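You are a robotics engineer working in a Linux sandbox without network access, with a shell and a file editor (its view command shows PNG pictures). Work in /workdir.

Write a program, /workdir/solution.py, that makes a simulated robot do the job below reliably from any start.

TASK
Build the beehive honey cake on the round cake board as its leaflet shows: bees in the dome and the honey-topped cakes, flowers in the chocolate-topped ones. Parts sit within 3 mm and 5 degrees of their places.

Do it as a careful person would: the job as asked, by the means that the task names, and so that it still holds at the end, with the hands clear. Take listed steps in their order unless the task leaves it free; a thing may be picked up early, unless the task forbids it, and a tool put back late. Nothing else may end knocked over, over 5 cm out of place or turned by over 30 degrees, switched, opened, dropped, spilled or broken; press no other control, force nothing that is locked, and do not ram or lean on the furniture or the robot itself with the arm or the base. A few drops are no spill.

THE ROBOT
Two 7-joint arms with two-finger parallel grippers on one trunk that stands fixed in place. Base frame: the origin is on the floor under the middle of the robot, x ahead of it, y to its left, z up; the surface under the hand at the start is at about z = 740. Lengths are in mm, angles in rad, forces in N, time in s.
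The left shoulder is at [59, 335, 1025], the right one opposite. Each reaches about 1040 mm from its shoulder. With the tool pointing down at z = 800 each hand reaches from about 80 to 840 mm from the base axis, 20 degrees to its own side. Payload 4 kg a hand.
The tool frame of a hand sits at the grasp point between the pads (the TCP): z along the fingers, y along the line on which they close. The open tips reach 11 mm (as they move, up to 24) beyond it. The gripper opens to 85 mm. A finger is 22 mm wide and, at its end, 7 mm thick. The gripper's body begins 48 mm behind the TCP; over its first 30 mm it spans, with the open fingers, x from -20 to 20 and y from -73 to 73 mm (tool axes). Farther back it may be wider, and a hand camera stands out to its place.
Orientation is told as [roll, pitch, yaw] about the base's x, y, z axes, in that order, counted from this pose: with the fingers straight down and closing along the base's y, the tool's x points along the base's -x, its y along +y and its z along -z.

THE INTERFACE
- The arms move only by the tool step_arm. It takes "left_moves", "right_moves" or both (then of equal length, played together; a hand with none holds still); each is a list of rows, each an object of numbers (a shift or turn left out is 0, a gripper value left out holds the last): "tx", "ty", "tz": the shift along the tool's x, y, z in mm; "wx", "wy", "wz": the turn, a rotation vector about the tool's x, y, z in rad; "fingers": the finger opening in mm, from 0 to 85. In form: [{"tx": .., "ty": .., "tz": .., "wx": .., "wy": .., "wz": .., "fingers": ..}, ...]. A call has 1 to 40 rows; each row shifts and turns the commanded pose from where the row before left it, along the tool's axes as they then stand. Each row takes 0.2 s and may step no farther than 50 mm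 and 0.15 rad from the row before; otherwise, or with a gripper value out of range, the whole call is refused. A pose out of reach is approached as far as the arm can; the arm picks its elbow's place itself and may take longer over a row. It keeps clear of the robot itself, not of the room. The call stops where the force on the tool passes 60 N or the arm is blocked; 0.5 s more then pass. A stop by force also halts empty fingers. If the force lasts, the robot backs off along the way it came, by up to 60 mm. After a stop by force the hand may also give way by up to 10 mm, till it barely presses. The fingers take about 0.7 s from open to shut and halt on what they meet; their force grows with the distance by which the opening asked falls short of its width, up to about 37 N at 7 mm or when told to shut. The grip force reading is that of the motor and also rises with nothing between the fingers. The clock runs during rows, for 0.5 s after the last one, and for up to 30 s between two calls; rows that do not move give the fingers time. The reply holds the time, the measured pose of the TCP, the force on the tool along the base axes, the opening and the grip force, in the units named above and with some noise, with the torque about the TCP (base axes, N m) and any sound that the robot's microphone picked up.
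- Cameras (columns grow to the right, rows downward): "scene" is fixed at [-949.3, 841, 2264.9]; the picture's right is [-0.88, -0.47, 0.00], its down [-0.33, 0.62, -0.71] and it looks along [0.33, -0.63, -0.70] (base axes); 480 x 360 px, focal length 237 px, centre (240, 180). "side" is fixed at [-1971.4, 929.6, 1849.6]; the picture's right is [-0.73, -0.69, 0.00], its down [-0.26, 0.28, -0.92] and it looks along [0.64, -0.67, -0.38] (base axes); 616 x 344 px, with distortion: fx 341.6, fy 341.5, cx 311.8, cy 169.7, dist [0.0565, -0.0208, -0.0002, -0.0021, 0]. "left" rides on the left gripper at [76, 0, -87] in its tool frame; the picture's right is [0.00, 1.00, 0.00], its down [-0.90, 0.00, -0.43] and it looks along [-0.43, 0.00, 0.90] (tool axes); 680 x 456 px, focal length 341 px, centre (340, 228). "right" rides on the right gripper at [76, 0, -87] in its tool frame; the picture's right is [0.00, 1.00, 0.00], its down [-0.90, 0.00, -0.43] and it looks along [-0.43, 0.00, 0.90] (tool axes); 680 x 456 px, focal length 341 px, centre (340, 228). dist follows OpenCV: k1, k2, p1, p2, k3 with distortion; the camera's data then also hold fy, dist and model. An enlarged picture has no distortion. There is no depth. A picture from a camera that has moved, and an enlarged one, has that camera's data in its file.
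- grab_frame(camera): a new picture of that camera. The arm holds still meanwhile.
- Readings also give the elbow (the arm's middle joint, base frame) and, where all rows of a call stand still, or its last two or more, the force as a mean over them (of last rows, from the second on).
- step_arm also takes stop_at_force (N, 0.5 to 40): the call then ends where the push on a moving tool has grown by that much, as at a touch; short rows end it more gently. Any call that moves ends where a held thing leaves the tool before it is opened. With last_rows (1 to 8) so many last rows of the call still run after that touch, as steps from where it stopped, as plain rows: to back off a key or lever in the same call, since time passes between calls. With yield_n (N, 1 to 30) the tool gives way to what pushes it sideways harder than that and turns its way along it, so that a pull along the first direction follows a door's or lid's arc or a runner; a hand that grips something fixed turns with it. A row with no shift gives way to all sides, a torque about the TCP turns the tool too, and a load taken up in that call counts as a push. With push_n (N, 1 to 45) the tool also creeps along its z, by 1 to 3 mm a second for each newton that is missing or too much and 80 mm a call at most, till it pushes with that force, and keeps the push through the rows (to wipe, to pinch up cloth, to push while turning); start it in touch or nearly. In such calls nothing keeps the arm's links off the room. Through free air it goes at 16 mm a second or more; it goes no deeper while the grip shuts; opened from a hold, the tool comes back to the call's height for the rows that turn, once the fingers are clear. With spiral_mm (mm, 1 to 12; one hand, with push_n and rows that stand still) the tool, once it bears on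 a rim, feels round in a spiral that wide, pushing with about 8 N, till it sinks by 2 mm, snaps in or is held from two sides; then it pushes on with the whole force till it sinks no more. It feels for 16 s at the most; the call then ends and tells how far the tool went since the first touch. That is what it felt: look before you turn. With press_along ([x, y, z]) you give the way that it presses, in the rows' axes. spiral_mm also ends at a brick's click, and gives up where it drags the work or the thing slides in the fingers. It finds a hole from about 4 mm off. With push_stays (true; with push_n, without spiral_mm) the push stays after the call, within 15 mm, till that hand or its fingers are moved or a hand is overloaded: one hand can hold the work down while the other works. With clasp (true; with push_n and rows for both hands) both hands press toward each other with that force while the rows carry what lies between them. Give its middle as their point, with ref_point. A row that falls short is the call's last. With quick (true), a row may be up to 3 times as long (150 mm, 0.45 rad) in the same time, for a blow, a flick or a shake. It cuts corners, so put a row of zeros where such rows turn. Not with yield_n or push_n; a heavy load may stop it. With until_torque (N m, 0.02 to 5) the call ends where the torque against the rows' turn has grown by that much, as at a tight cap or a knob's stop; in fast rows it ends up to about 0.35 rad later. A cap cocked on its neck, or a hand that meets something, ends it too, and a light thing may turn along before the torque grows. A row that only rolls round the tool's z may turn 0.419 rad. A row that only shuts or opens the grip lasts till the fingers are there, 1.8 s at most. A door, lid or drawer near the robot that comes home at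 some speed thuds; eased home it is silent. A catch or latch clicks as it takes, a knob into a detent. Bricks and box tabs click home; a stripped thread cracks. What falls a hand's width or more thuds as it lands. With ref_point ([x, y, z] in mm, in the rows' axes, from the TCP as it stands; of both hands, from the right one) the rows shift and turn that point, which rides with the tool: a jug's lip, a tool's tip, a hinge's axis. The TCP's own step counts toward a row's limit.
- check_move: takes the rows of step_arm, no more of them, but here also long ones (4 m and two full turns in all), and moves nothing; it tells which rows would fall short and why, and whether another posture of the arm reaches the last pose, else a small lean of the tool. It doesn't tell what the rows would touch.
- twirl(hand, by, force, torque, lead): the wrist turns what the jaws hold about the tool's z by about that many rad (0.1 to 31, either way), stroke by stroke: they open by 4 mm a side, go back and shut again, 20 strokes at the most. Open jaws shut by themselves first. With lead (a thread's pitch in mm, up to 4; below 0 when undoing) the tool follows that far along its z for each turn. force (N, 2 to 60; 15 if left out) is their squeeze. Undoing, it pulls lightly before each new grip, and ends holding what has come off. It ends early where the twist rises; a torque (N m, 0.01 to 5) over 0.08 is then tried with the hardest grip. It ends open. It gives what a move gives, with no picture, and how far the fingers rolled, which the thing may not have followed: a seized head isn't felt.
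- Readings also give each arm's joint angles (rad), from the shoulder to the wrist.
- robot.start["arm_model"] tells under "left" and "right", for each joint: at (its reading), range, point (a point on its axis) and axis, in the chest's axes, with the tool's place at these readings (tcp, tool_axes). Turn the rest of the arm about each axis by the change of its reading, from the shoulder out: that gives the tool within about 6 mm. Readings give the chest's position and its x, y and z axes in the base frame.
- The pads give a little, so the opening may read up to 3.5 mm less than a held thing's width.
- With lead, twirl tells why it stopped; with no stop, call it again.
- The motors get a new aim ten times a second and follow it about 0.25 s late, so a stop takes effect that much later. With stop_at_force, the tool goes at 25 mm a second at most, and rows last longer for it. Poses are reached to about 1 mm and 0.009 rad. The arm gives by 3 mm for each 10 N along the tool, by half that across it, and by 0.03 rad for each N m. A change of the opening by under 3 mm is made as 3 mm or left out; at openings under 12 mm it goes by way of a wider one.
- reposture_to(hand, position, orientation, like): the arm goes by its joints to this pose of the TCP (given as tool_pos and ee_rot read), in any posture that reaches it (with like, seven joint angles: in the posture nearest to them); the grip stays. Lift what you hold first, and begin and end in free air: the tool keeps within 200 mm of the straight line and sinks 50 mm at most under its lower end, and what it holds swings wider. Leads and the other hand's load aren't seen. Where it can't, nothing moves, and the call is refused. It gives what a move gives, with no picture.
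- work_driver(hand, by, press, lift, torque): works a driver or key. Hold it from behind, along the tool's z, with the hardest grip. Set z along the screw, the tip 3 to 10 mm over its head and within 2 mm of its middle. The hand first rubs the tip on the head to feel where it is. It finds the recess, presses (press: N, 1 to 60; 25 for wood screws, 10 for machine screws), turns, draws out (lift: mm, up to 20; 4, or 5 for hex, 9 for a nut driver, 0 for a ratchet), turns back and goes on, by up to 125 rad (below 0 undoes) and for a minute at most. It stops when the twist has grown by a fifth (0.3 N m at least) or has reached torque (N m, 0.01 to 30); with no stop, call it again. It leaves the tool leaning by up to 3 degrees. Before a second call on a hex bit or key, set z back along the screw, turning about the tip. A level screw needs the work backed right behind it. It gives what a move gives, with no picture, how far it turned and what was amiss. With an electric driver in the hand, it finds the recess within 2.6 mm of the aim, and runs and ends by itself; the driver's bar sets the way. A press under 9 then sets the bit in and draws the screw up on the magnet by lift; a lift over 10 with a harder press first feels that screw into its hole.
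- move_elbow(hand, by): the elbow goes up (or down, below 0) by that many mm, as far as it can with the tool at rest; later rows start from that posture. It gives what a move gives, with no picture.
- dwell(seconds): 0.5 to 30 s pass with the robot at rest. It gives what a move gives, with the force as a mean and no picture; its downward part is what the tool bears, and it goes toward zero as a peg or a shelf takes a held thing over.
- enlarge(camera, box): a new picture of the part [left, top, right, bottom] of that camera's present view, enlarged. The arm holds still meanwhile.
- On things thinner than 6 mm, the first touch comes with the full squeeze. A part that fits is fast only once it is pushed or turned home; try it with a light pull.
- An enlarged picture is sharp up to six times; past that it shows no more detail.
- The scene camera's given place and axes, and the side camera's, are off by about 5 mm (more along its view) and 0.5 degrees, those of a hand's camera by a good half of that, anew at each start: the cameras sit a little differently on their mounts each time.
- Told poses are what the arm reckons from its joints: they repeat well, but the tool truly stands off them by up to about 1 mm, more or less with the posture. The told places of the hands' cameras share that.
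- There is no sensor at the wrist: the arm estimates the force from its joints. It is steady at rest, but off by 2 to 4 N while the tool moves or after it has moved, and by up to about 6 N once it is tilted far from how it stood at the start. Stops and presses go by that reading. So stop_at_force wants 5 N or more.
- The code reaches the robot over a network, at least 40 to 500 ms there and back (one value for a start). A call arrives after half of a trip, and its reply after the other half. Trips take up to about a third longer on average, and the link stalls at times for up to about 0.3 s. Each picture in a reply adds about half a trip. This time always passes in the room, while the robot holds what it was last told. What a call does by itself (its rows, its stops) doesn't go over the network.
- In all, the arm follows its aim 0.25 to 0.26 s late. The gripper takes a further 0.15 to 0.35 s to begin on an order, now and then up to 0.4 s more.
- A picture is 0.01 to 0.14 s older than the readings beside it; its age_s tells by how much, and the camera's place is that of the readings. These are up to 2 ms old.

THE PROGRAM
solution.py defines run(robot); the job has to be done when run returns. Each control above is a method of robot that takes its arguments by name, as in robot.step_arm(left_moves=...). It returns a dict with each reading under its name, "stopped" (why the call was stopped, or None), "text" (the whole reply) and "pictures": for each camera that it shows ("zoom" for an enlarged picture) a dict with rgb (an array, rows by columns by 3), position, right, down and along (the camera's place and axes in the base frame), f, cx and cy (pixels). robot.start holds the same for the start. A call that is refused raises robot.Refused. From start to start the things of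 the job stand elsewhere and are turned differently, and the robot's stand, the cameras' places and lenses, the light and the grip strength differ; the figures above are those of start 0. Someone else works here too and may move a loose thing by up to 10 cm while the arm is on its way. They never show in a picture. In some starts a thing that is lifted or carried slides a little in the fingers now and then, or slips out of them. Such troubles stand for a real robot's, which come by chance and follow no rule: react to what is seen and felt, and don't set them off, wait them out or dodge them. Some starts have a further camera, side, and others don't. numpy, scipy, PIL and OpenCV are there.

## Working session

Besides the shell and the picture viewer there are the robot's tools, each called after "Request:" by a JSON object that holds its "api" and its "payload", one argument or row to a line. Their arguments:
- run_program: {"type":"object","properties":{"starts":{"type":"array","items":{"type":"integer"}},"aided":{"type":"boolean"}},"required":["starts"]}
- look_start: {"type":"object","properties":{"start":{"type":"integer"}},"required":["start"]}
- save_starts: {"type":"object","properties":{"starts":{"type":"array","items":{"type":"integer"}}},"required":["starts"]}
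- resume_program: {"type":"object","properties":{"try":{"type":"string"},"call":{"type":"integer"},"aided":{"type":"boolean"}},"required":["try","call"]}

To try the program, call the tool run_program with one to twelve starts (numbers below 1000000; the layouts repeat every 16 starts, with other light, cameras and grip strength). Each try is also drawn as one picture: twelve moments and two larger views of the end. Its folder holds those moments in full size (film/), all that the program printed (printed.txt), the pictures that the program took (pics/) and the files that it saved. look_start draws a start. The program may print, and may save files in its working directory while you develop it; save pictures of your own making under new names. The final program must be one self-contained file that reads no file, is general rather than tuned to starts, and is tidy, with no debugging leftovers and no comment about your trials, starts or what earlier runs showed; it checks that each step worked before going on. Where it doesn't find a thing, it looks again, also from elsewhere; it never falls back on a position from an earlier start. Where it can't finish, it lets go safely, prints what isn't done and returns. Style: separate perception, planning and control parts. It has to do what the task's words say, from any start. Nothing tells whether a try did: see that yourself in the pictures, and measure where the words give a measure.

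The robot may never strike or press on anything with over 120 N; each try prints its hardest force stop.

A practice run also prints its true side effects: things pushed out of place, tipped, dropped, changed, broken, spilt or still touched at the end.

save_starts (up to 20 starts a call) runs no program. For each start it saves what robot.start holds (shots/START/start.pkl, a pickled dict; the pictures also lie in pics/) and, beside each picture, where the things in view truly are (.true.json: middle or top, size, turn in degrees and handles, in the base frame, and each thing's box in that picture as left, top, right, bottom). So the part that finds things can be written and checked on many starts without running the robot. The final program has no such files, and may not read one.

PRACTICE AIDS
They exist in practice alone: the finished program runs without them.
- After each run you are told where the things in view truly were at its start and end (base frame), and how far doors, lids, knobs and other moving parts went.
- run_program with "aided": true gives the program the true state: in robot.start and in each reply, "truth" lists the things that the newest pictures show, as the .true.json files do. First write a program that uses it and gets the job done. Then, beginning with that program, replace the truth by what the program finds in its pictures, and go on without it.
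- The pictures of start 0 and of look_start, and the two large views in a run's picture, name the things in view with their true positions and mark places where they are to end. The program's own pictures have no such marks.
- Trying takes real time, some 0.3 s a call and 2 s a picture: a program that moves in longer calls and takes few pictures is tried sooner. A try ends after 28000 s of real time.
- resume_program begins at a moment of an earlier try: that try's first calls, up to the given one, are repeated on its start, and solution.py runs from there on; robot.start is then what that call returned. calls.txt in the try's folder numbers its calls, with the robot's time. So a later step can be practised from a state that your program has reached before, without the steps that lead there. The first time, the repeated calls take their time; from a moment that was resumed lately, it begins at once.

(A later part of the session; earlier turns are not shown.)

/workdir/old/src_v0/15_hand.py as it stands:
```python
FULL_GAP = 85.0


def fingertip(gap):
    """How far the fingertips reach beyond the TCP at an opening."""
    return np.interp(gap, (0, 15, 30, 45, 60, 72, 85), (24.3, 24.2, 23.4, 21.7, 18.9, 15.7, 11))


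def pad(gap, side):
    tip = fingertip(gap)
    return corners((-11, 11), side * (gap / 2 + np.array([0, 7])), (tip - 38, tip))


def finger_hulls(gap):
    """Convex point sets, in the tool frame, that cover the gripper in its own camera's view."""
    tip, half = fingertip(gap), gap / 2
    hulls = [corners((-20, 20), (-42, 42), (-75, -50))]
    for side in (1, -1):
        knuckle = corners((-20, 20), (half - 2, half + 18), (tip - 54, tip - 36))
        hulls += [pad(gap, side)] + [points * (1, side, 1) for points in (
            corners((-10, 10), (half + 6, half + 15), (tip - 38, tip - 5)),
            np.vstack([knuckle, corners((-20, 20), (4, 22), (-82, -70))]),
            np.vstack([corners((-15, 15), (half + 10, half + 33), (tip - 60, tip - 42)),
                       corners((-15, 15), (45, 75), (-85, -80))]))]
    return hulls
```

View /workdir/view/a.png

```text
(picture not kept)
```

```bash
cd /workdir; wc -l src/*.py dev/*.py; cat src/00_geometry.py src/10_kit.py src/15_hand.py
```

```text
   108 src/00_geometry.py
   272 src/10_kit.py
    62 src/15_hand.py
   259 src/20_vision.py
   161 src/25_detect.py
    64 src/27_track.py
    66 src/30_arm_model.py
   110 src/32_world.py
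   202 src/34_steps.py
   125 src/40_control.py
   148 src/44_hands.py
   128 src/50_job.py
    69 dev/arm0.py
    88 dev/base.py
     1 dev/cal0b.py
    33 dev/colstat.py
    15 dev/d1.py
    60 dev/e1.py
    24 dev/e2.py
    26 dev/e3.py
    19 dev/ev.py
    12 dev/k1.py
    18 dev/k2.py
  1705 dev/lib.py
    60 dev/log.py
    50 dev/m1.py
    14 dev/m10.py
     7 dev/m11.py
     8 dev/m2.py
    24 dev/m3.py
    29 dev/m4.py
    12 dev/m5.py
    62 dev/m6.py
    11 dev/m7.py
    44 dev/m8.py
    18 dev/m9.py
    12 dev/mont.py
    29 dev/p1.py
    15 dev/rec.py
    34 dev/s1.py
    26 dev/s2.py
    11 dev/s3.py
     8 dev/s4.py
    25 dev/s5.py
     5 dev/show.py
     6 dev/u.py
    38 dev/v.py
  4323 total
"""Builds the beehive honey cake on its board, in the order of the leaflet.

The file has six parts: geometry, the kit, perception, planning, control and the job.
Lengths are in mm, angles in rad, forces in N; poses are 4 x 4 matrices in the base frame.
"""
import copy
import itertools
from collections import namedtuple
from dataclasses import dataclass, field

import cv2
import numpy as np
from scipy.spatial import ConvexHull, cKDTree
from scipy.spatial.transform import Rotation

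# ======================================================================================
# Geometry
# ======================================================================================

X, Y, Z = np.eye(3)
TAU = 2 * np.pi
DEGREE = TAU / 360
norm = np.linalg.norm
inv = np.linalg.inv


def unit(vectors):
    vectors = np.asarray(vectors, float)
    return vectors / np.maximum(norm(vectors, axis=-1, keepdims=True), 1e-12)


def spin(vector):
    """Rotation matrix of a rotation vector."""
    return cv2.Rodrigues(np.asarray(vector, float))[0]


def spin_vector(rotation):
    return Rotation.from_matrix(rotation[:3, :3]).as_rotvec()


def frame(position=(0, 0, 0), rotation=np.eye(3)):
    pose = np.eye(4)
    pose[:3, :3], pose[:3, 3] = rotation, position
    return pose


def level(position, yaw=0.0):
    return frame(position, spin(yaw * Z))


def shifted(pose, shift):
    return frame(pose[:3, 3] + shift, pose[:3, :3])


def apply(pose, points):
    return np.asarray(points, float) @ pose[:3, :3].T + pose[:3, 3]


def wrap(angle, period=TAU):
    return (angle + period / 2) % period - period / 2


def heading(angles):
    """Level unit vectors at these angles from the x axis."""
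    angles = np.asarray(angles, float)
    return np.stack([np.cos(angles), np.sin(angles), np.zeros_like(angles)], -1)


def around(count):
    return np.arange(count) * TAU / count


def swing(source, target):
    """Rotation vector of the shortest turn from one direction to another."""
    axis = np.cross(source, target)
    return unit(axis) * np.arctan2(norm(axis), source @ target)


def tilt_of(pose):
    return np.arccos(np.clip(pose[2, 2], -1, 1))


def yaw_of(pose):
    """The part of a pose's rotation that is a turn about z."""
    return np.arctan2(pose[1, 0] - pose[0, 1], pose[0, 0] + pose[1, 1])


def flat_distance(a, b):
    return norm(np.asarray(a)[..., :2] - np.asarray(b)[..., :2], axis=-1)


def corners(xs, ys, zs):
    return np.array(list(itertools.product(xs, ys, zs)), float)


def glide(start, end, stride, turns=0, via=None):
    """Poses from start to end in steps no longer than the stride, optionally by way of a point.
    The z axis swings the short way; the twist about it gets that many extra turns."""
    lean = swing(start[:3, 2], end[:3, 2])
    twist = yaw_of((spin(lean) @ start[:3, :3]).T @ end[:3, :3]) + turns * TAU
    points = np.array([start[:3, 3], start[:3, 3] if via is None else via, end[:3, 3]])
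    run = np.r_[0, np.cumsum(norm(np.diff(points, axis=0), axis=1) + 1e-6)]
    count = int(max(run[-1] / stride, np.hypot(norm(lean), twist) / 0.14)) + 1
    return [frame([np.interp(share * run[-1], run, values) for values in points.T],
                  spin(share * lean) @ start[:3, :3] @ spin(share * twist * Z))
            for share in np.arange(1, count + 1) / count]


# ======================================================================================
# The kit: shapes of the parts, the board, the rack and the hand
# ======================================================================================

TABLE = 740.0
BOARD_HEIGHT, POCKET_CIRCLE, POCKET_DEPTH = 26, 91, 5
RACK_HEIGHT, RACK_HOLES = 24, np.outer(np.arange(-3, 4), 45 * X)

# Tones of a picture in which outlines are sought; ANY stands for a step of any colour.
BRIGHT, ORANGE, PURPLE, WARM, ANY = range(5)

Outline = namedtuple("Outline", "points tangents falling tones")


class Piece:
    """A convex, one-coloured piece of a shape. Its tone is above (sign 1) or below
    (sign -1) that of what surrounds it. A flat piece faces up. Pieces that blend show no
    outline against one another."""

    def __init__(self, vertices, tone=None, sign=1, samples=40, blends=False):
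        self.vertices, self.tone, self.sign, self.samples = vertices, tone, sign, samples
        self.centre, self.blends = vertices.mean(0), blends
        self.flat = np.ptp(vertices[:, 2]) < 1e-6
        if not self.flat:
            self.faces = np.unique(ConvexHull(vertices).equations.round(4), axis=0)

    def outline(self, eye):
        along = unit(self.centre - eye)
        across = unit(np.cross(along, np.eye(3)[np.argmin(abs(along))]))
        rays = self.vertices - eye
        image = rays @ np.c_[across, np.cross(along, across)] / (rays @ along)[:, None]
        hull = cv2.convexHull(np.float32(1000 * image), returnPoints=False).ravel()
        loop = np.r_[hull, hull[0]]
        run = np.r_[0, np.cumsum(norm(np.diff(image[loop], axis=0), axis=1))]
        at = np.interp((np.arange(self.samples) + 0.5) / self.samples * run[-1],
                       run, np.arange(len(loop)))
        first, second = (self.vertices[loop[at.astype(int) + i]] for i in (0, 1))
        points = first + (at % 1)[:, None] * (second - first)
        return Outline(points, unit(second - first), self.sign * unit(points - self.centre),
                       np.full(self.samples, self.tone))

    def hides(self, points, eye):
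        """Which of the points have this piece between them and the eye."""
        start = points @ self.faces[:, :3].T + self.faces[:, 3] + 0.15
        slope = self.faces[:, :3] @ eye + self.faces[:, 3] + 0.15 - start
        crossing = -start / np.where(slope == 0, 1e-9, slope)
        enter = np.where(slope < 0, crossing, 0).max(1)
        leave = np.where(slope >= 0, crossing, 1).min(1)
        return np.maximum(enter, 0) < np.minimum(leave, 1)


class Shape:
    WAYS = unit(np.vstack([Z, -Z, *(heading(around(24)) + rise * Z
                                    for rise in (-1.7, -0.6, 0, 0.6, 1.7))]))

    def __init__(self, *pieces):
        self.pieces = pieces
        self.cloud = cloud = np.vstack([piece.vertices for piece in pieces])
        self.reach = norm(cloud, axis=1).max()
        self.extents = (self.WAYS @ cloud.T).max(1)
        self.hull = Piece(cloud[np.unique(np.argmax(self.WAYS @ cloud.T, axis=1))])

    def distance(self, pose, points):
        """How far points lie outside the shape's hull."""
        return (apply(inv(pose), points) @ self.WAYS.T - self.extents).max(-1)

    def squashed(self, way, share):
        """The shape pressed to a share of its width along a level direction."""
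        press = np.eye(3) - (1 - share) * np.outer(way, way)
        return Shape(*(Piece(piece.vertices @ press, piece.tone, piece.sign, piece.samples)
                       for piece in self.pieces))

    def outline(self, pose, eye):
        """The outlines seen from the eye, in the base frame."""
        eye = apply(inv(pose), eye)
        drawn = [piece for piece in self.pieces if piece.tone is not None]
        points, tangents, falling, tones = map(
            np.concatenate, zip(*(piece.outline(eye) for piece in drawn)))
        counts = [piece.samples for piece in drawn]
        owners = np.repeat([-1 if piece.flat else self.pieces.index(piece) for piece in drawn],
                           counts)
        seen = np.repeat([not piece.flat or unit(eye - piece.centre)[2] > 0.3
                          for piece in drawn], counts)
        beyond = points + np.repeat([[piece.blends] for piece in drawn], counts, 0) * (points - eye)
        for index, piece in enumerate(self.pieces):
            others = seen & (owners >= 0) & (owners != index)
            if not piece.flat and others.any():
                seen[others] = ~piece.hides((beyond if piece.blends else points)[others], eye)
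        turn = pose[:3, :3].T
        return Outline(apply(pose, points[seen]), tangents[seen] @ turn, falling[seen] @ turn,
                       tones[seen])


def lathe(*profile, sides=72):
    """Vertices of a solid of revolution from its (radius, z) profile."""
    return np.vstack([radius * heading(around(sides)) + z * Z for radius, z in profile])


def hexagon(*profile):
    """Vertices of a six-sided solid with flats facing x, from its (apothem, z) profile."""
    return np.vstack([apothem / np.cos(TAU / 12) * heading(around(6) + TAU / 12) + z * Z
                      for apothem, z in profile])


def ellipsoid(radius, half_length, start=-1.0, end=1.0):
    """Vertices of the slice of an ellipsoid round z between two shares of its half length."""
    low, high = np.arcsin([start, end])
    latitudes = np.linspace(low, high, 2 + int((high - low) / 0.35))
    return lathe(*zip(radius * np.cos(latitudes), half_length * np.sin(latitudes)), sides=18)


def rests(height, yaws=(0.0,), lie=np.eye(3)):
    """Poses in which a thing rests on a surface, with its origin at that height."""
    return [frame(height * Z, spin(yaw * Z) @ lie) for yaw in yaws]


@dataclass(eq=False)
class Kind:
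    """A sort of thing. Cakes have their origin under their middle, toppers in their head,
    the board and the rack in the middle of their top."""
    name: str
    shape: Shape
    radius: float
    height: float            # of the top over the origin
    cue: Piece               # its rough outline from above, as it rests on a surface
    rests: list
    count: int = 1
    folds: int = 0           # its symmetry about z; 0 if it is round
    bore: float = 0.0        # radius of a ring's hole
    tip: float = 0.0         # depth of a topper's point under the origin
    seat: float = 0.0        # height of a topper's origin over the mouth of its hole
    waist: float = 0.0       # height at which a cake is gripped
    bite: float = 5.5        # how far the pads reach below the point that they grip

    @property
    def yaws(self):
        """The turns about z that leave it looking the same."""
        return around(self.folds or 24)


def layer(name, radius, bore=0.0, folds=0, waist=8.0):
    pieces = [Piece(lathe((radius - 0.9, 14.2), (radius - 2.4, 16)), BRIGHT, samples=60),
              Piece(lathe((radius - 1, 0), (radius, 2), (radius, 12.5), sides=24))]
    if bore:
        pieces.append(Piece(lathe((bore - 0.2, 16)), BRIGHT, -1, 60))
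    return Kind(name, Shape(*pieces), radius, 16, Piece(lathe((radius - 1, 15)), BRIGHT, 1, 120),
                rests(0), folds=folds, bore=bore, waist=waist)


def dome():
    profile = (19.3, 0), (20, 1), (20, 7), (18, 14), (13, 20), (7, 22)
    shape = Shape(Piece(lathe(*profile), ORANGE, samples=60),
                  Piece(lathe((4, 22)), BRIGHT, -1, 18))
    return Kind("dome", shape, 20, 22, Piece(lathe((20.5, 10)), ORANGE, 1, 60), rests(0),
                waist=5.5, bite=3.5)


def comb(name, tone):
    shape = Shape(Piece(hexagon((21.55, 29.2), (21.55, 30.8), (20.35, 32)), tone, samples=72),
                  Piece(hexagon((21.5, 0), (21.5, 28))),
                  Piece(hexagon((3.87, 32)), BRIGHT, -1, 18))
    return Kind(name, shape, 22, 32, Piece(lathe((23, 30)), tone, 1, 60),
                rests(0, around(36)[:6]), count=3, folds=6, waist=19, bite=10)


def stick(top, tip):
    return Piece(lathe((2, top), (2, 1.5 - tip), (1.2, -tip), sides=16), ANY, samples=44)


def bee():
    lengthwise = spin(TAU / 4 * Y).T
    borders = np.array([-11.5, -9.6, -8.0, -3.6, -1.0, 1.5, 4.1, 8.5, 11.5]) / 11.5
    pieces = [Piece(ellipsoid(7, 11.5, start, end) @ lengthwise,
                    *((BRIGHT, -1) if i % 2 else (ORANGE, 1)), samples=24)
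              for i, (start, end) in enumerate(zip(borders, borders[1:]))]
    for side in (1, -1):
        wing = frame((-1.8, 3.3 * side, 8.2), spin(-0.35 * side * Z) @ spin(0.6 * side * X))
        pieces.append(Piece(apply(wing, ellipsoid(1, 0.7) * (6.3, 3.6, 1))))
    lying = [pose for side in (1, -1) for pose in rests(7, around(16), spin(side * TAU / 4 * X))]
    return Kind("sugar bee", Shape(*pieces, stick(-6, 24)), 11.5, 10.5,
                Piece(lathe((8.5, 8)), ORANGE), lying + rests(24, around(12)),
                count=4, folds=1, tip=24, seat=6.5)


def flower():
    pieces = [Piece(ellipsoid(4.8, 2.3) + 7 * way, ANY, samples=26, blends=True)
              for way in heading(around(5))]
    pieces += [Piece(ellipsoid(3.7, 2.3) + 1.5 * Z, ORANGE, samples=20),
               Piece(lathe((8, -1.5), (8, -8.5), (5, -11.5), sides=24), ANY, samples=36)]
    lying = [pose for roll in (0, TAU / 10)
             for pose in rests(10, around(16), spin(72 * DEGREE * Y) @ spin(roll * Z))]
    return Kind("sugar flower", Shape(*pieces, stick(-11, 27.5)), 11.2, 4,
                Piece(lathe((10, 27.5)), PURPLE), rests(27.5, around(20)[:4]) + lying,
                count=3, folds=5, tip=27.5, seat=11.5, bite=6.5)


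def board():
    rim = lathe((125.4, -BOARD_HEIGHT), (126.4, -24), (126.4, -1), (125.4, 0), sides=120)
    shape = Shape(Piece(rim, WARM, samples=90), Piece(lathe((59.6, -0.5)), BRIGHT, -1, 72),
                  *(Piece(hexagon((23, -0.5)) + POCKET_CIRCLE * way, BRIGHT, -1, 36)
                    for way in heading(around(6))))
    return Kind("board", shape, 126, 0, Piece(lathe((128, 20)), WARM, 1, 160),
                rests(BOARD_HEIGHT, np.arange(-120, -60, 3) * DEGREE), folds=6)


def rack():
    sides = (-155, 155), (-19, 19)
    shape = Shape(Piece(corners(*sides, (0,)), ORANGE, samples=90),
                  Piece(corners(*sides, (-RACK_HEIGHT, 0))),
                  *(Piece(lathe((2.4, 0), sides=16) + hole, BRIGHT, -1, 12) for hole in RACK_HOLES))
    return Kind("rack", shape, 155, 0, Piece(corners(*sides, (RACK_HEIGHT,)), ORANGE, 1, 160),
                rests(RACK_HEIGHT, np.arange(-4, 5) * DEGREE), folds=2)


DOORWAY = layer("doorway layer", 58, 30, folds=1, waist=12)
LAYERS = [DOORWAY, layer("widest plain layer", 55, 27), layer("wide layer", 50, 23),
          layer("medium layer", 44, 19), layer("narrow layer", 37, 14), layer("solid layer", 29)]
HONEY, CHOCOLATE = comb("honey-topped cake", ORANGE), comb("chocolate-topped cake", PURPLE)
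DOME, BEE, FLOWER, BOARD, RACK = dome(), bee(), flower(), board(), rack()
KINDS = [BOARD, RACK, *LAYERS, HONEY, CHOCOLATE, DOME, BEE, FLOWER]


@dataclass(eq=False)
class Thing:
    kind: Kind
    pose: np.ndarray
    base: "Thing" = None     # what it was put on or into; None on the table
    studied: bool = False    # whether it was seen from close by since it last moved

    @property
    def position(self):
        return self.pose[:3, 3]

    @property
    def hull(self):
        return apply(self.pose, self.kind.shape.hull.vertices)

    @property
    def top(self):
        return apply(self.pose, self.kind.height * Z)

    @property
    def floor(self):
        """The height of what it rests on."""
        return TABLE if self.base is None else self.base.top[2]


@dataclass(eq=False)
class Place:
    """Where the leaflet wants a part, in the board's frame, and the part chosen for it."""
    kind: Kind
    point: np.ndarray
    below: "Place" = None
    part: Thing = None


def leaflet():
    """All places in the leaflet's order: the hive from the bottom up, the honey-topped cakes,
    the chocolate-topped ones, the bees and the flowers. All parts are turned like the board."""
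    def atop(place, kind):
        return Place(kind, place.point + (place.kind.height + kind.seat) * Z, place)

    hive = [Place(DOORWAY, -POCKET_DEPTH * Z)]
    for kind in (*LAYERS[1:], DOME):
        hive.append(atop(hive[-1], kind))
    honeys, chocolates = ([Place(kind, POCKET_CIRCLE * heading(angle * DEGREE) - POCKET_DEPTH * Z)
                           for angle in angles]
                          for kind, angles in ((HONEY, (120, 0, 240)), (CHOCOLATE, (60, 180, 300))))
    return [*hive, *honeys, *chocolates, *(atop(cake, BEE) for cake in (hive[-1], *honeys)),
            *(atop(cake, FLOWER) for cake in chocolates)]


FULL_GAP = 85.0
POINTING_DOWN = np.diag([-1.0, 1.0, -1.0])


def fingertip(gap):
    """How far the fingertips reach beyond the TCP at an opening."""
    return np.interp(gap, (0, 15, 30, 45, 60, 72, 85), (24.3, 24.2, 23.4, 21.7, 18.9, 15.7, 11))


def pad_shape(gap):
    """Both pads in the tool frame, as they look, with their rounded ends."""
    end = fingertip(gap) + 1.5
    profile = [(6 + 5 * np.cos(angle), end - 5 + 5 * np.sin(angle))
               for angle in np.linspace(0, TAU / 4, 6)] + [(11, end - 37)]
    pad = np.vstack([corners((-x, x), gap / 2 + np.array([0.15, 6.75]), (z,)) for x, z in profile])
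    return Shape(*(Piece(pad * (1, side, 1), ANY, samples=80) for side in (1, -1)))


def finger_hulls(gap):
    """Convex point sets, in the tool frame, that cover the gripper in its own camera's view."""
    tip, half = fingertip(gap), gap / 2
    finger = [corners((-11, 11), (half, half + 7), (tip - 38, tip + 1)),
              corners((-10, 10), (half + 6, half + 15), (tip - 38, tip - 5)),
              np.vstack([corners((-20, 20), (half - 2, half + 18), (tip - 54, tip - 36)),
                         corners((-20, 20), (4, 22), (-82, -70))]),
              np.vstack([corners((-15, 15), (half + 10, half + 33), (tip - 60, tip - 42)),
                         corners((-15, 15), (45, 75), (-85, -80))])]
    palm = corners((-20, 20), (-42, 42), (-75, -50))
    return [palm] + [points * (1, side, 1) for points in finger for side in (1, -1)]


def both_sides(balls):
    return np.vstack([balls, np.array(balls) * (1, -1, 1, 1)])


def pad_balls(gap):
    """Balls (x, y, z, radius) in the tool frame that cover the ends of the fingers."""
    tip, half = fingertip(gap), gap / 2
    return both_sides([(x, half + 3.5, tip - 3.5, 3.5) for x in (-7.5, -2.5, 2.5, 7.5)]
                      + [(x, half + 6.5, tip - up, 7) for x in (-4, 4) for up in (12, 22, 32)])


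def body_balls(gap):
    """Balls that cover the rest of the hand, its camera and the wrist."""
    tip, half = fingertip(gap), gap / 2
    links = [(x, half + out, tip - up, 14) for x in (-6, 6) for out, up in ((8, 50), (19, 56))]
    palm = [(0, 34 + half / 2, -56, 19), (0, 55, -80, 20), (0, 20, -70, 24), (57, 24, -152, 30)]
    return np.vstack([both_sides(links + palm),
                      [(83, 0, -98, 24), (52, 0, -108, 24), (-38, 0, -99, 23), (0, 0, -100, 36),
                       (0, 0, -135, 42), (0, 0, -180, 48), (0, 0, -240, 52), (0, 0, -310, 60)]])


def hand_balls(gap):
    return np.vstack([pad_balls(gap), body_balls(gap)])


def pad_bottom(tools, gaps):
    """The height of the pads' lowest corner at these tool poses."""
    x, y, z, height = np.moveaxis(tools[..., 2, :], -1, 0)
    return height + fingertip(gaps) * z - 11 * abs(x) - (gaps / 2 + 11) * abs(y)
```

```bash
cd /workdir; cat src/20_vision.py src/27_track.py
```

```text
# ======================================================================================
# Perception
# ======================================================================================

PICTURE_SIZE = np.array([680, 456])
TONE_STEPS = np.array([14.0, 22.0, 0.045, 0.09, 14.0])   # the least step that counts as an edge

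Fit = namedtuple("Fit", "pose quality seen")
Matches = namedtuple("Matches", "points normals pixels weights seen")


def table_colour(rgb):
    """The colour of the grey table, which fills most of a wide picture."""
    colours = np.log(rgb[:rgb.shape[0] * 6 // 10:3, ::3].reshape(-1, 3) + 4.0)
    warmth = colours[:, 0] - colours[:, 2]
    grey = colours[abs(warmth - np.percentile(warmth, 20)) < 0.06]
    return np.exp(np.median(grey - grey[:, 1:2], axis=0) + np.median(grey[:, 1]))


def sample(image, pixels):
    pixels = np.float32(pixels)
    return cv2.remap(image, pixels[..., 0], pixels[..., 1], cv2.INTER_LINEAR,
                     borderMode=cv2.BORDER_REPLICATE)


class Camera:
    """A hand's camera: its pose on the tool, its lens and its colour cast."""

    def __init__(self, picture, tool):
        axes = Rotation.from_matrix(np.c_[picture["right"], picture["down"], picture["along"]])
        self.mount = inv(tool) @ frame(picture["position"], axes.as_matrix())
        self.focal, self.centre = picture["f"], np.array([picture["cx"], picture["cy"]])
        grey = table_colour(picture["rgb"])
        self.cast = grey / grey[1]

    def box_around(self, tool, points, margin):
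        """The part of the picture to enlarge so as to show these points and a margin (mm)."""
        local = apply(inv(tool @ self.mount), points)
        scale = self.focal / np.maximum(local[:, 2:], 1)
        low = np.clip(((local[:, :2] - margin) * scale + self.centre).min(0), 0, PICTURE_SIZE)
        high = np.clip(((local[:, :2] + margin) * scale + self.centre).max(0), 0, PICTURE_SIZE)
        half = PICTURE_SIZE / 2 * np.clip(((high - low) / PICTURE_SIZE).max(), 0.18, 1)
        middle = np.clip((low + high) / 2, half, PICTURE_SIZE - half)
        return [int(round(value)) for value in (*(middle - half), *(middle + half))]


class View:
    """A picture from a hand's camera, with its tones and the place it was taken from."""

    def __init__(self, picture, camera, tool, gap):
        self.camera, self.tool, self.gap, self.screens = camera, tool, gap, []
        self.focal, self.centre = picture["f"], np.array([picture["cx"], picture["cy"]]) - 0.5
        self.lens = np.array([[self.focal, 0, self.centre[0]], [0, self.focal, self.centre[1]], Z])
        rgb = np.ascontiguousarray(picture["rgb"])
        if picture.get("dist") is not None:
            lens = self.lens.copy()
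            lens[1, 1] = picture["fy"]
            rgb = cv2.undistort(rgb, lens, np.array(picture["dist"], float), None, self.lens)
        self.size = np.array(rgb.shape[1::-1])
        self.rgb = cv2.GaussianBlur(np.float32((rgb + 4.0) / camera.cast), (0, 0), 0.7)
        red, green, blue = cv2.split(self.rgb)
        redness, yellowness = np.log(red / green), np.log(green / blue)
        self.tones = cv2.merge([green, red - blue, np.clip(redness - yellowness, -0.25, 0.3),
                                np.clip(redness + yellowness, -0.1, 0.35)])
        self.clear = self._clear_of_gripper()
        plain = (abs(redness) + abs(yellowness) < 0.1) & (self.clear > 0)
        self.grey = np.median(green[plain][::7] if plain.any() else green)

    @property
    def pose(self):
        return self.tool @ self.camera.mount

    @property
    def eye(self):
        return self.pose[:3, 3]

    def _clear_of_gripper(self):
        mask = np.ones(self.size[::-1], np.uint8)
        for hull in finger_hulls(self.gap):
            self.blank(mask, apply(self.tool, hull))
        return cv2.erode(mask, np.ones((7, 7), np.uint8))

    def blank(self, mask, points):
        cv2.fillConvexPoly(mask, cv2.convexHull(np.int32(self.project(points).round())), 0)

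    def changed(self, **fields):
        view = copy.copy(self)
        vars(view).update(fields)
        return view

    def screened(self, subject, things):
        """This view, knowing that the other things may hide parts of the subject."""
        sight = unit(subject.position - self.eye)
        return self.changed(screens=[
            thing for thing in things if thing is not subject
            and norm(np.cross(thing.position - self.eye, sight))
            < thing.kind.shape.reach + subject.kind.shape.reach])

    def project(self, points):
        local = apply(inv(self.pose), points)
        return local[..., :2] / np.maximum(local[..., 2:], 1) * self.focal + self.centre

    def rays(self, pixels):
        flat = (np.asarray(pixels, float) - self.centre) / self.focal
        return unit(np.concatenate([flat, np.ones_like(flat[..., :1])], -1) @ self.pose[:3, :3].T)

    def at_height(self, points, z):
        """The points moved along their lines of sight to a height."""
        rays = points - self.eye
        return self.eye + rays * (z - self.eye[2]) / rays[..., 2:]

    def pixel_size(self, points):
        return np.maximum((points - self.eye) @ self.pose[:3, 2], 1) / self.focal

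    def shows(self, points):
        """Which points lie in the picture, and behind neither the gripper nor a screen."""
        pixels = self.project(points)
        inside = ((pixels > 3) & (pixels < self.size - 4)).all(-1)
        columns, rows = np.clip(pixels, 0, self.size - 1).astype(int).T
        between = abs(apply(inv(self.tool), points)[:, 1]) < self.gap / 2 - 1
        near = norm(points - self.tool[:3, 3], axis=1) < 55
        shown = inside & ((self.clear[rows, columns] > 0) | between & near)
        for thing in self.screens:
            back = inv(thing.pose)
            shown &= ~thing.kind.shape.hull.hides(apply(back, points), apply(back, self.eye))
        return shown

    def trace(self, shape, pose):
        """A shape's outline here: points, pixels, normals along which the tone falls, tones,
        and the share of the outline that is in view."""
        points, tangents, falling, tones = shape.outline(pose, self.eye)
        pixels, ahead, beside = self.project(
            np.stack([points, points + 0.1 * tangents, points + 0.1 * falling]))
        normals = unit(ahead - pixels) @ np.array([[0, -1], [1, 0]])
        normals *= np.where(((beside - pixels) * normals).sum(1) < 0, -1, 1)[:, None]
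        seen = self.shows(points)
        return points[seen], pixels[seen], normals[seen], tones[seen], np.r_[seen, 0].mean()


def match_edges(view, shape, pose, radius):
    """For each point of the outline, the edge in the picture within the radius (mm)."""
    points, pixels, normals, tones, seen = view.trace(shape, pose)
    if len(points) < 8:
        return None
    reach = max(radius / view.pixel_size(points).mean(), 1.5)
    step = max(0.5, reach / 12)
    span = max(2, round(1.2 / step))
    offsets = np.arange(-round(reach / step) - span, round(reach / step) + span + 1) * step
    lines = pixels[:, None] + offsets[:, None] * normals[:, None]
    sideways = (normals @ np.array([[0, -1], [1, 0]]))[:, None]
    toned, coloured = (sum(sample(image, lines + k * sideways) for k in (-1.3, 0, 1.3)) / 3
                       for image in (view.tones, view.rgb))
    falls = np.dstack([toned[:, :-2 * span] - toned[:, 2 * span:],
                       norm(coloured[:, :-2 * span] - coloured[:, 2 * span:], axis=2) / 1.5])
    rows = np.arange(len(points))
    strength = falls[rows, :, tones] / TONE_STEPS[tones][:, None]
    before, middle, after = strength[:, :-2], strength[:, 1:-1], strength[:, 2:]
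    offsets = offsets[span + 1:-span - 1]
    peaks = np.where((middle >= before) & (middle > after), np.maximum(middle, 0), 0)
    best = np.argmax(np.sqrt(peaks) * np.exp(-0.7 * (offsets / reach) ** 2), axis=1)
    before, middle, after = before[rows, best], middle[rows, best], after[rows, best]
    nudge = np.clip((after - before) / np.maximum(4 * middle - 2 * (before + after), 1e-6), -1, 1)
    found = pixels + (offsets[best] + nudge * step)[:, None] * normals
    return Matches(points, normals, found, np.clip(2 * peaks[rows, best] - 0.5, 0, 1), seen)


def misfit(view, points, matches):
    """How far (mm) each point lies from its matched edge."""
    apart = ((view.project(points) - matches.pixels) * matches.normals).sum(1)
    return apart * view.pixel_size(points)


def slack(shifts, turns, axes=np.eye(3)):
    """The stiffness of a guess that may be off by so much along and about the axes."""
    turned = np.kron(np.eye(2), axes)
    return turned / np.square([*shifts, *turns]) @ turned.T


def refine(views, shape, pose, stiffness, anchor=None, radii=(2.5, 1.5, 1.0, 0.7, 0.7)):
    """Fits a pose to the edges in the views, tied to the anchor with that stiffness."""
    anchor = pose if anchor is None else anchor
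    quality = seen = 0.0
    for radius in radii:
        found = [(view, match_edges(view, shape, pose, radius)) for view in views]
        found = [(view, matches, apply(inv(pose), matches.points))
                 for view, matches in found if matches]
        if not found:
            return Fit(pose, 0.0, 0.0)
        for _ in range(3):
            drift = np.r_[pose[:3, 3] - anchor[:3, 3], spin_vector(pose @ inv(anchor))]
            system, load, shares = stiffness.copy(), stiffness @ drift, []
            for view, matches, local in found:
                points = apply(pose, local)
                errors, grain = misfit(view, points, matches), view.pixel_size(points)
                slant = ((view.project(points) - view.centre) * matches.normals).sum(1)
                pull = np.c_[matches.normals, -slant / view.focal] @ view.pose[:3, :3].T
                rates = np.c_[pull, np.cross(points - pose[:3, 3], pull)]
                noise = 0.12 + 0.3 * grain
                trust = matches.weights / (1 + (errors / np.maximum(noise, radius / 4)) ** 2)
                weighted = rates.T * trust * 40 / len(points) / noise ** 2
                system, load = system + weighted @ rates, load + weighted @ errors
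                shares.append(np.mean(matches.weights * (abs(errors) < 0.3 + 0.7 * grain)))
            change = -np.linalg.solve(system, load)
            pose = frame(pose[:3, 3] + change[:3], spin(change[3:]) @ pose[:3, :3])
        quality, seen = np.mean(shares), max(matches.seen for _, matches, _ in found)
    return Fit(pose, quality, seen)


def sweep(view, shape, poses, radius):
    """Slides each pose's outline over the picture, up to the radius (mm) each way.
    Gives (score, pose, pixel shift) for each, the best first."""
    grain = float(view.pixel_size(poses[0][:3, 3]))
    shrink = min(1.0, grain / max(0.6, radius / 14))
    small = cv2.resize(view.tones / np.float32(TONE_STEPS[:ANY]), None, fx=shrink, fy=shrink,
                       interpolation=cv2.INTER_AREA)
    small = cv2.GaussianBlur(small, (0, 0), 0.8)
    slopes = np.stack(np.gradient(small, axis=(1, 0)), -1)
    slopes /= norm(slopes, axis=-1, keepdims=True) + 0.25
    steps = np.arange(-int(radius / grain * shrink), int(radius / grain * shrink) + 1)
    shifts = np.array(list(itertools.product(steps, steps)))
    results = []
    for pose in poses:
        _, pixels, normals, tones, seen = view.trace(shape, pose)
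        if len(pixels) < 8:
            continue
        cells = np.int32((pixels + 0.5) * shrink) + shifts[:, None]
        cells = np.clip(cells, 0, np.array(small.shape[1::-1]) - 1)
        first, second = (-(slopes[cells[..., 1], cells[..., 0], np.where(tones == ANY, tone, tones)]
                           * normals).sum(-1) for tone in (BRIGHT, ORANGE))
        agreement = np.where(tones == ANY, np.maximum(abs(first), abs(second)), first)
        scores = agreement.mean(1) * min(1, 0.6 + seen)
        results.append((scores.max(), pose, shifts[scores.argmax()] / shrink))
    return sorted(results, key=lambda result: -result[0])


def locate(view, shape, poses, radius, stiffness, keep=2, plane=Z):
    """The best fit of a shape near one of the poses, which may be off by the radius within
    the plane that has the given normal."""
    fits = [Fit(poses[0], 0.0, 0.0)]
    for _, pose, shift in sweep(view, shape, poses, radius)[:keep]:
        ray = view.rays(view.project(pose[:3, 3]) + shift)
        origin = view.eye + ray * ((pose[:3, 3] - view.eye) @ plane) / (ray @ plane)
        fits.append(refine([view], shape, frame(origin, pose[:3, :3]), stiffness))
    return max(fits, key=lambda fit: fit.quality)


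def calibrate(camera, views):
    """Corrects the camera's pose on the tool from views of its own pads. Gives the fit."""
    views = [view.changed(tool=np.eye(4), clear=np.ones_like(view.clear)) for view in views]
    pads = pad_shape(views[0].gap)
    loose = slack((5, 5, 5), (0.003,) * 3)
    rough = [refine(views, pads, locate(view, pads, [np.eye(4)], 8, loose).pose, loose,
                    radii=(4, 3, 2, 1)) for view in views]
    fit = max((refine(views, pads, guess.pose, slack((5, 5, 5), (0.03,) * 3),
                      radii=(1.2, 0.8, 0.5, 0.4)) for guess in rough), key=lambda fit: fit.quality)
    camera.mount = inv(fit.pose) @ camera.mount
    return fit


def leeway(thing):
    """The stiffness of a guess at a known thing, by what it rests on."""
    kind = thing.kind
    if thing.base is None:
        return resting(kind)
    if not kind.tip:
        return slack((5, 5, 0.5), (0.01, 0.01, 0.3 if kind.folds > 1 else 1e-3))
    at_mouth = np.eye(6)
    at_mouth[:3, 3:] = np.cross(np.eye(3), thing.base.top - thing.position).T
    return at_mouth.T @ slack((0.7, 0.7, 1.5), (0.04, 0.04, 0.3)) @ at_mouth


def track(view, thing, things, earlier=()):
    """Fits a thing near where it is believed to be, in this view and any earlier ones that
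    agree with it. Gives None if it isn't there."""
    kind, view, stiffness = thing.kind, view.screened(thing, things), leeway(thing)
    fits = [refine([view], kind.shape, thing.pose, stiffness)]
    if fits[0].quality < SURE:
        fits.append(locate(view, kind.shape, [thing.pose], 10, stiffness))
    if max(fit.quality for fit in fits) < SURE and kind.tip:
        turned = [frame(thing.position + rise * Z, spin(yaw * Z) @ thing.pose[:3, :3])
                  for yaw in around(20)[:20 // kind.folds] for rise in (0, 4, 8)]
        lying = [frame((*thing.position[:2], thing.floor)) @ rest for rest in kind.rests]
        fits.append(locate(view, kind.shape, turned if thing.base else lying, 8, stiffness, keep=4))
    fit = max(fits, key=lambda fit: fit.quality)
    if fit.quality < LIKELY or fit.seen < 0.15:
        return None
    if earlier:
        joint = refine([view, *earlier], kind.shape, fit.pose, stiffness, radii=(1.2, 0.8, 0.7))
        fit = joint if joint.quality > fit.quality - 0.12 else fit
    return fit


def track_held(view, kind, held):
    """The pose in the tool frame of a part last known at that pose, or None if it is gone."""
    shape, pose = kind.shape, view.tool @ held
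    if not kind.tip and kind.radius < 40:
        shape = shape.squashed(held[1, :3], min(1.0, view.gap / 2 / kind.radius))
    stiffness = slack((1.5, 0.3, 1.0), (0.02, 0.06, 0.03), view.tool[:3, :3])
    if not kind.folds or kind is DOORWAY:
        stiffness = stiffness + slack((1e3,) * 3, (1e3, 1e3, 1e-3), pose[:3, :3])
    fit = refine([view], shape, pose, stiffness)
    if fit.quality < SURE:
        pivot = view.tool @ frame((fingertip(view.gap) - 5) * Z)
        slid = [pivot @ frame(sink * Z, spin(turn * Y)) @ inv(pivot) @ pose
                for sink in (0, 3, 6) for turn in np.arange(-3, 4) * 0.12]
        other = locate(view, shape, slid, 8, stiffness, keep=4, plane=view.tool[:3, 2])
        fit = other if other.quality > fit.quality + 0.05 else fit
    return inv(view.tool) @ fit.pose if fit.quality > 0.35 else None


def doorway_darkness(view, ring):
    """For each degree round a ring, how much duller its side is there than to either side of
    it, as at the doorway; NaN where the view doesn't show that."""
    ways = heading(around(360))
    side = ring.position + 59 * ways + np.linspace(6, 11, 6)[:, None, None] * Z
    orange = sample(view.tones, view.project(side))[..., ORANGE].mean(0) / view.grey
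    shown = ((unit(view.eye - side[3]) * ways).sum(1) > 0.17) & view.shows(side[3])
    orange = np.where(shown, orange, np.nan)
    before, door, after = (np.mean([np.roll(orange, -step) for step in range(*span)], axis=0)
                           for span in ((-15, -8), (-8, 9), (9, 16)))
    return ((before + after) / 2 - door) / (np.maximum(before, after) + 0.05)
```

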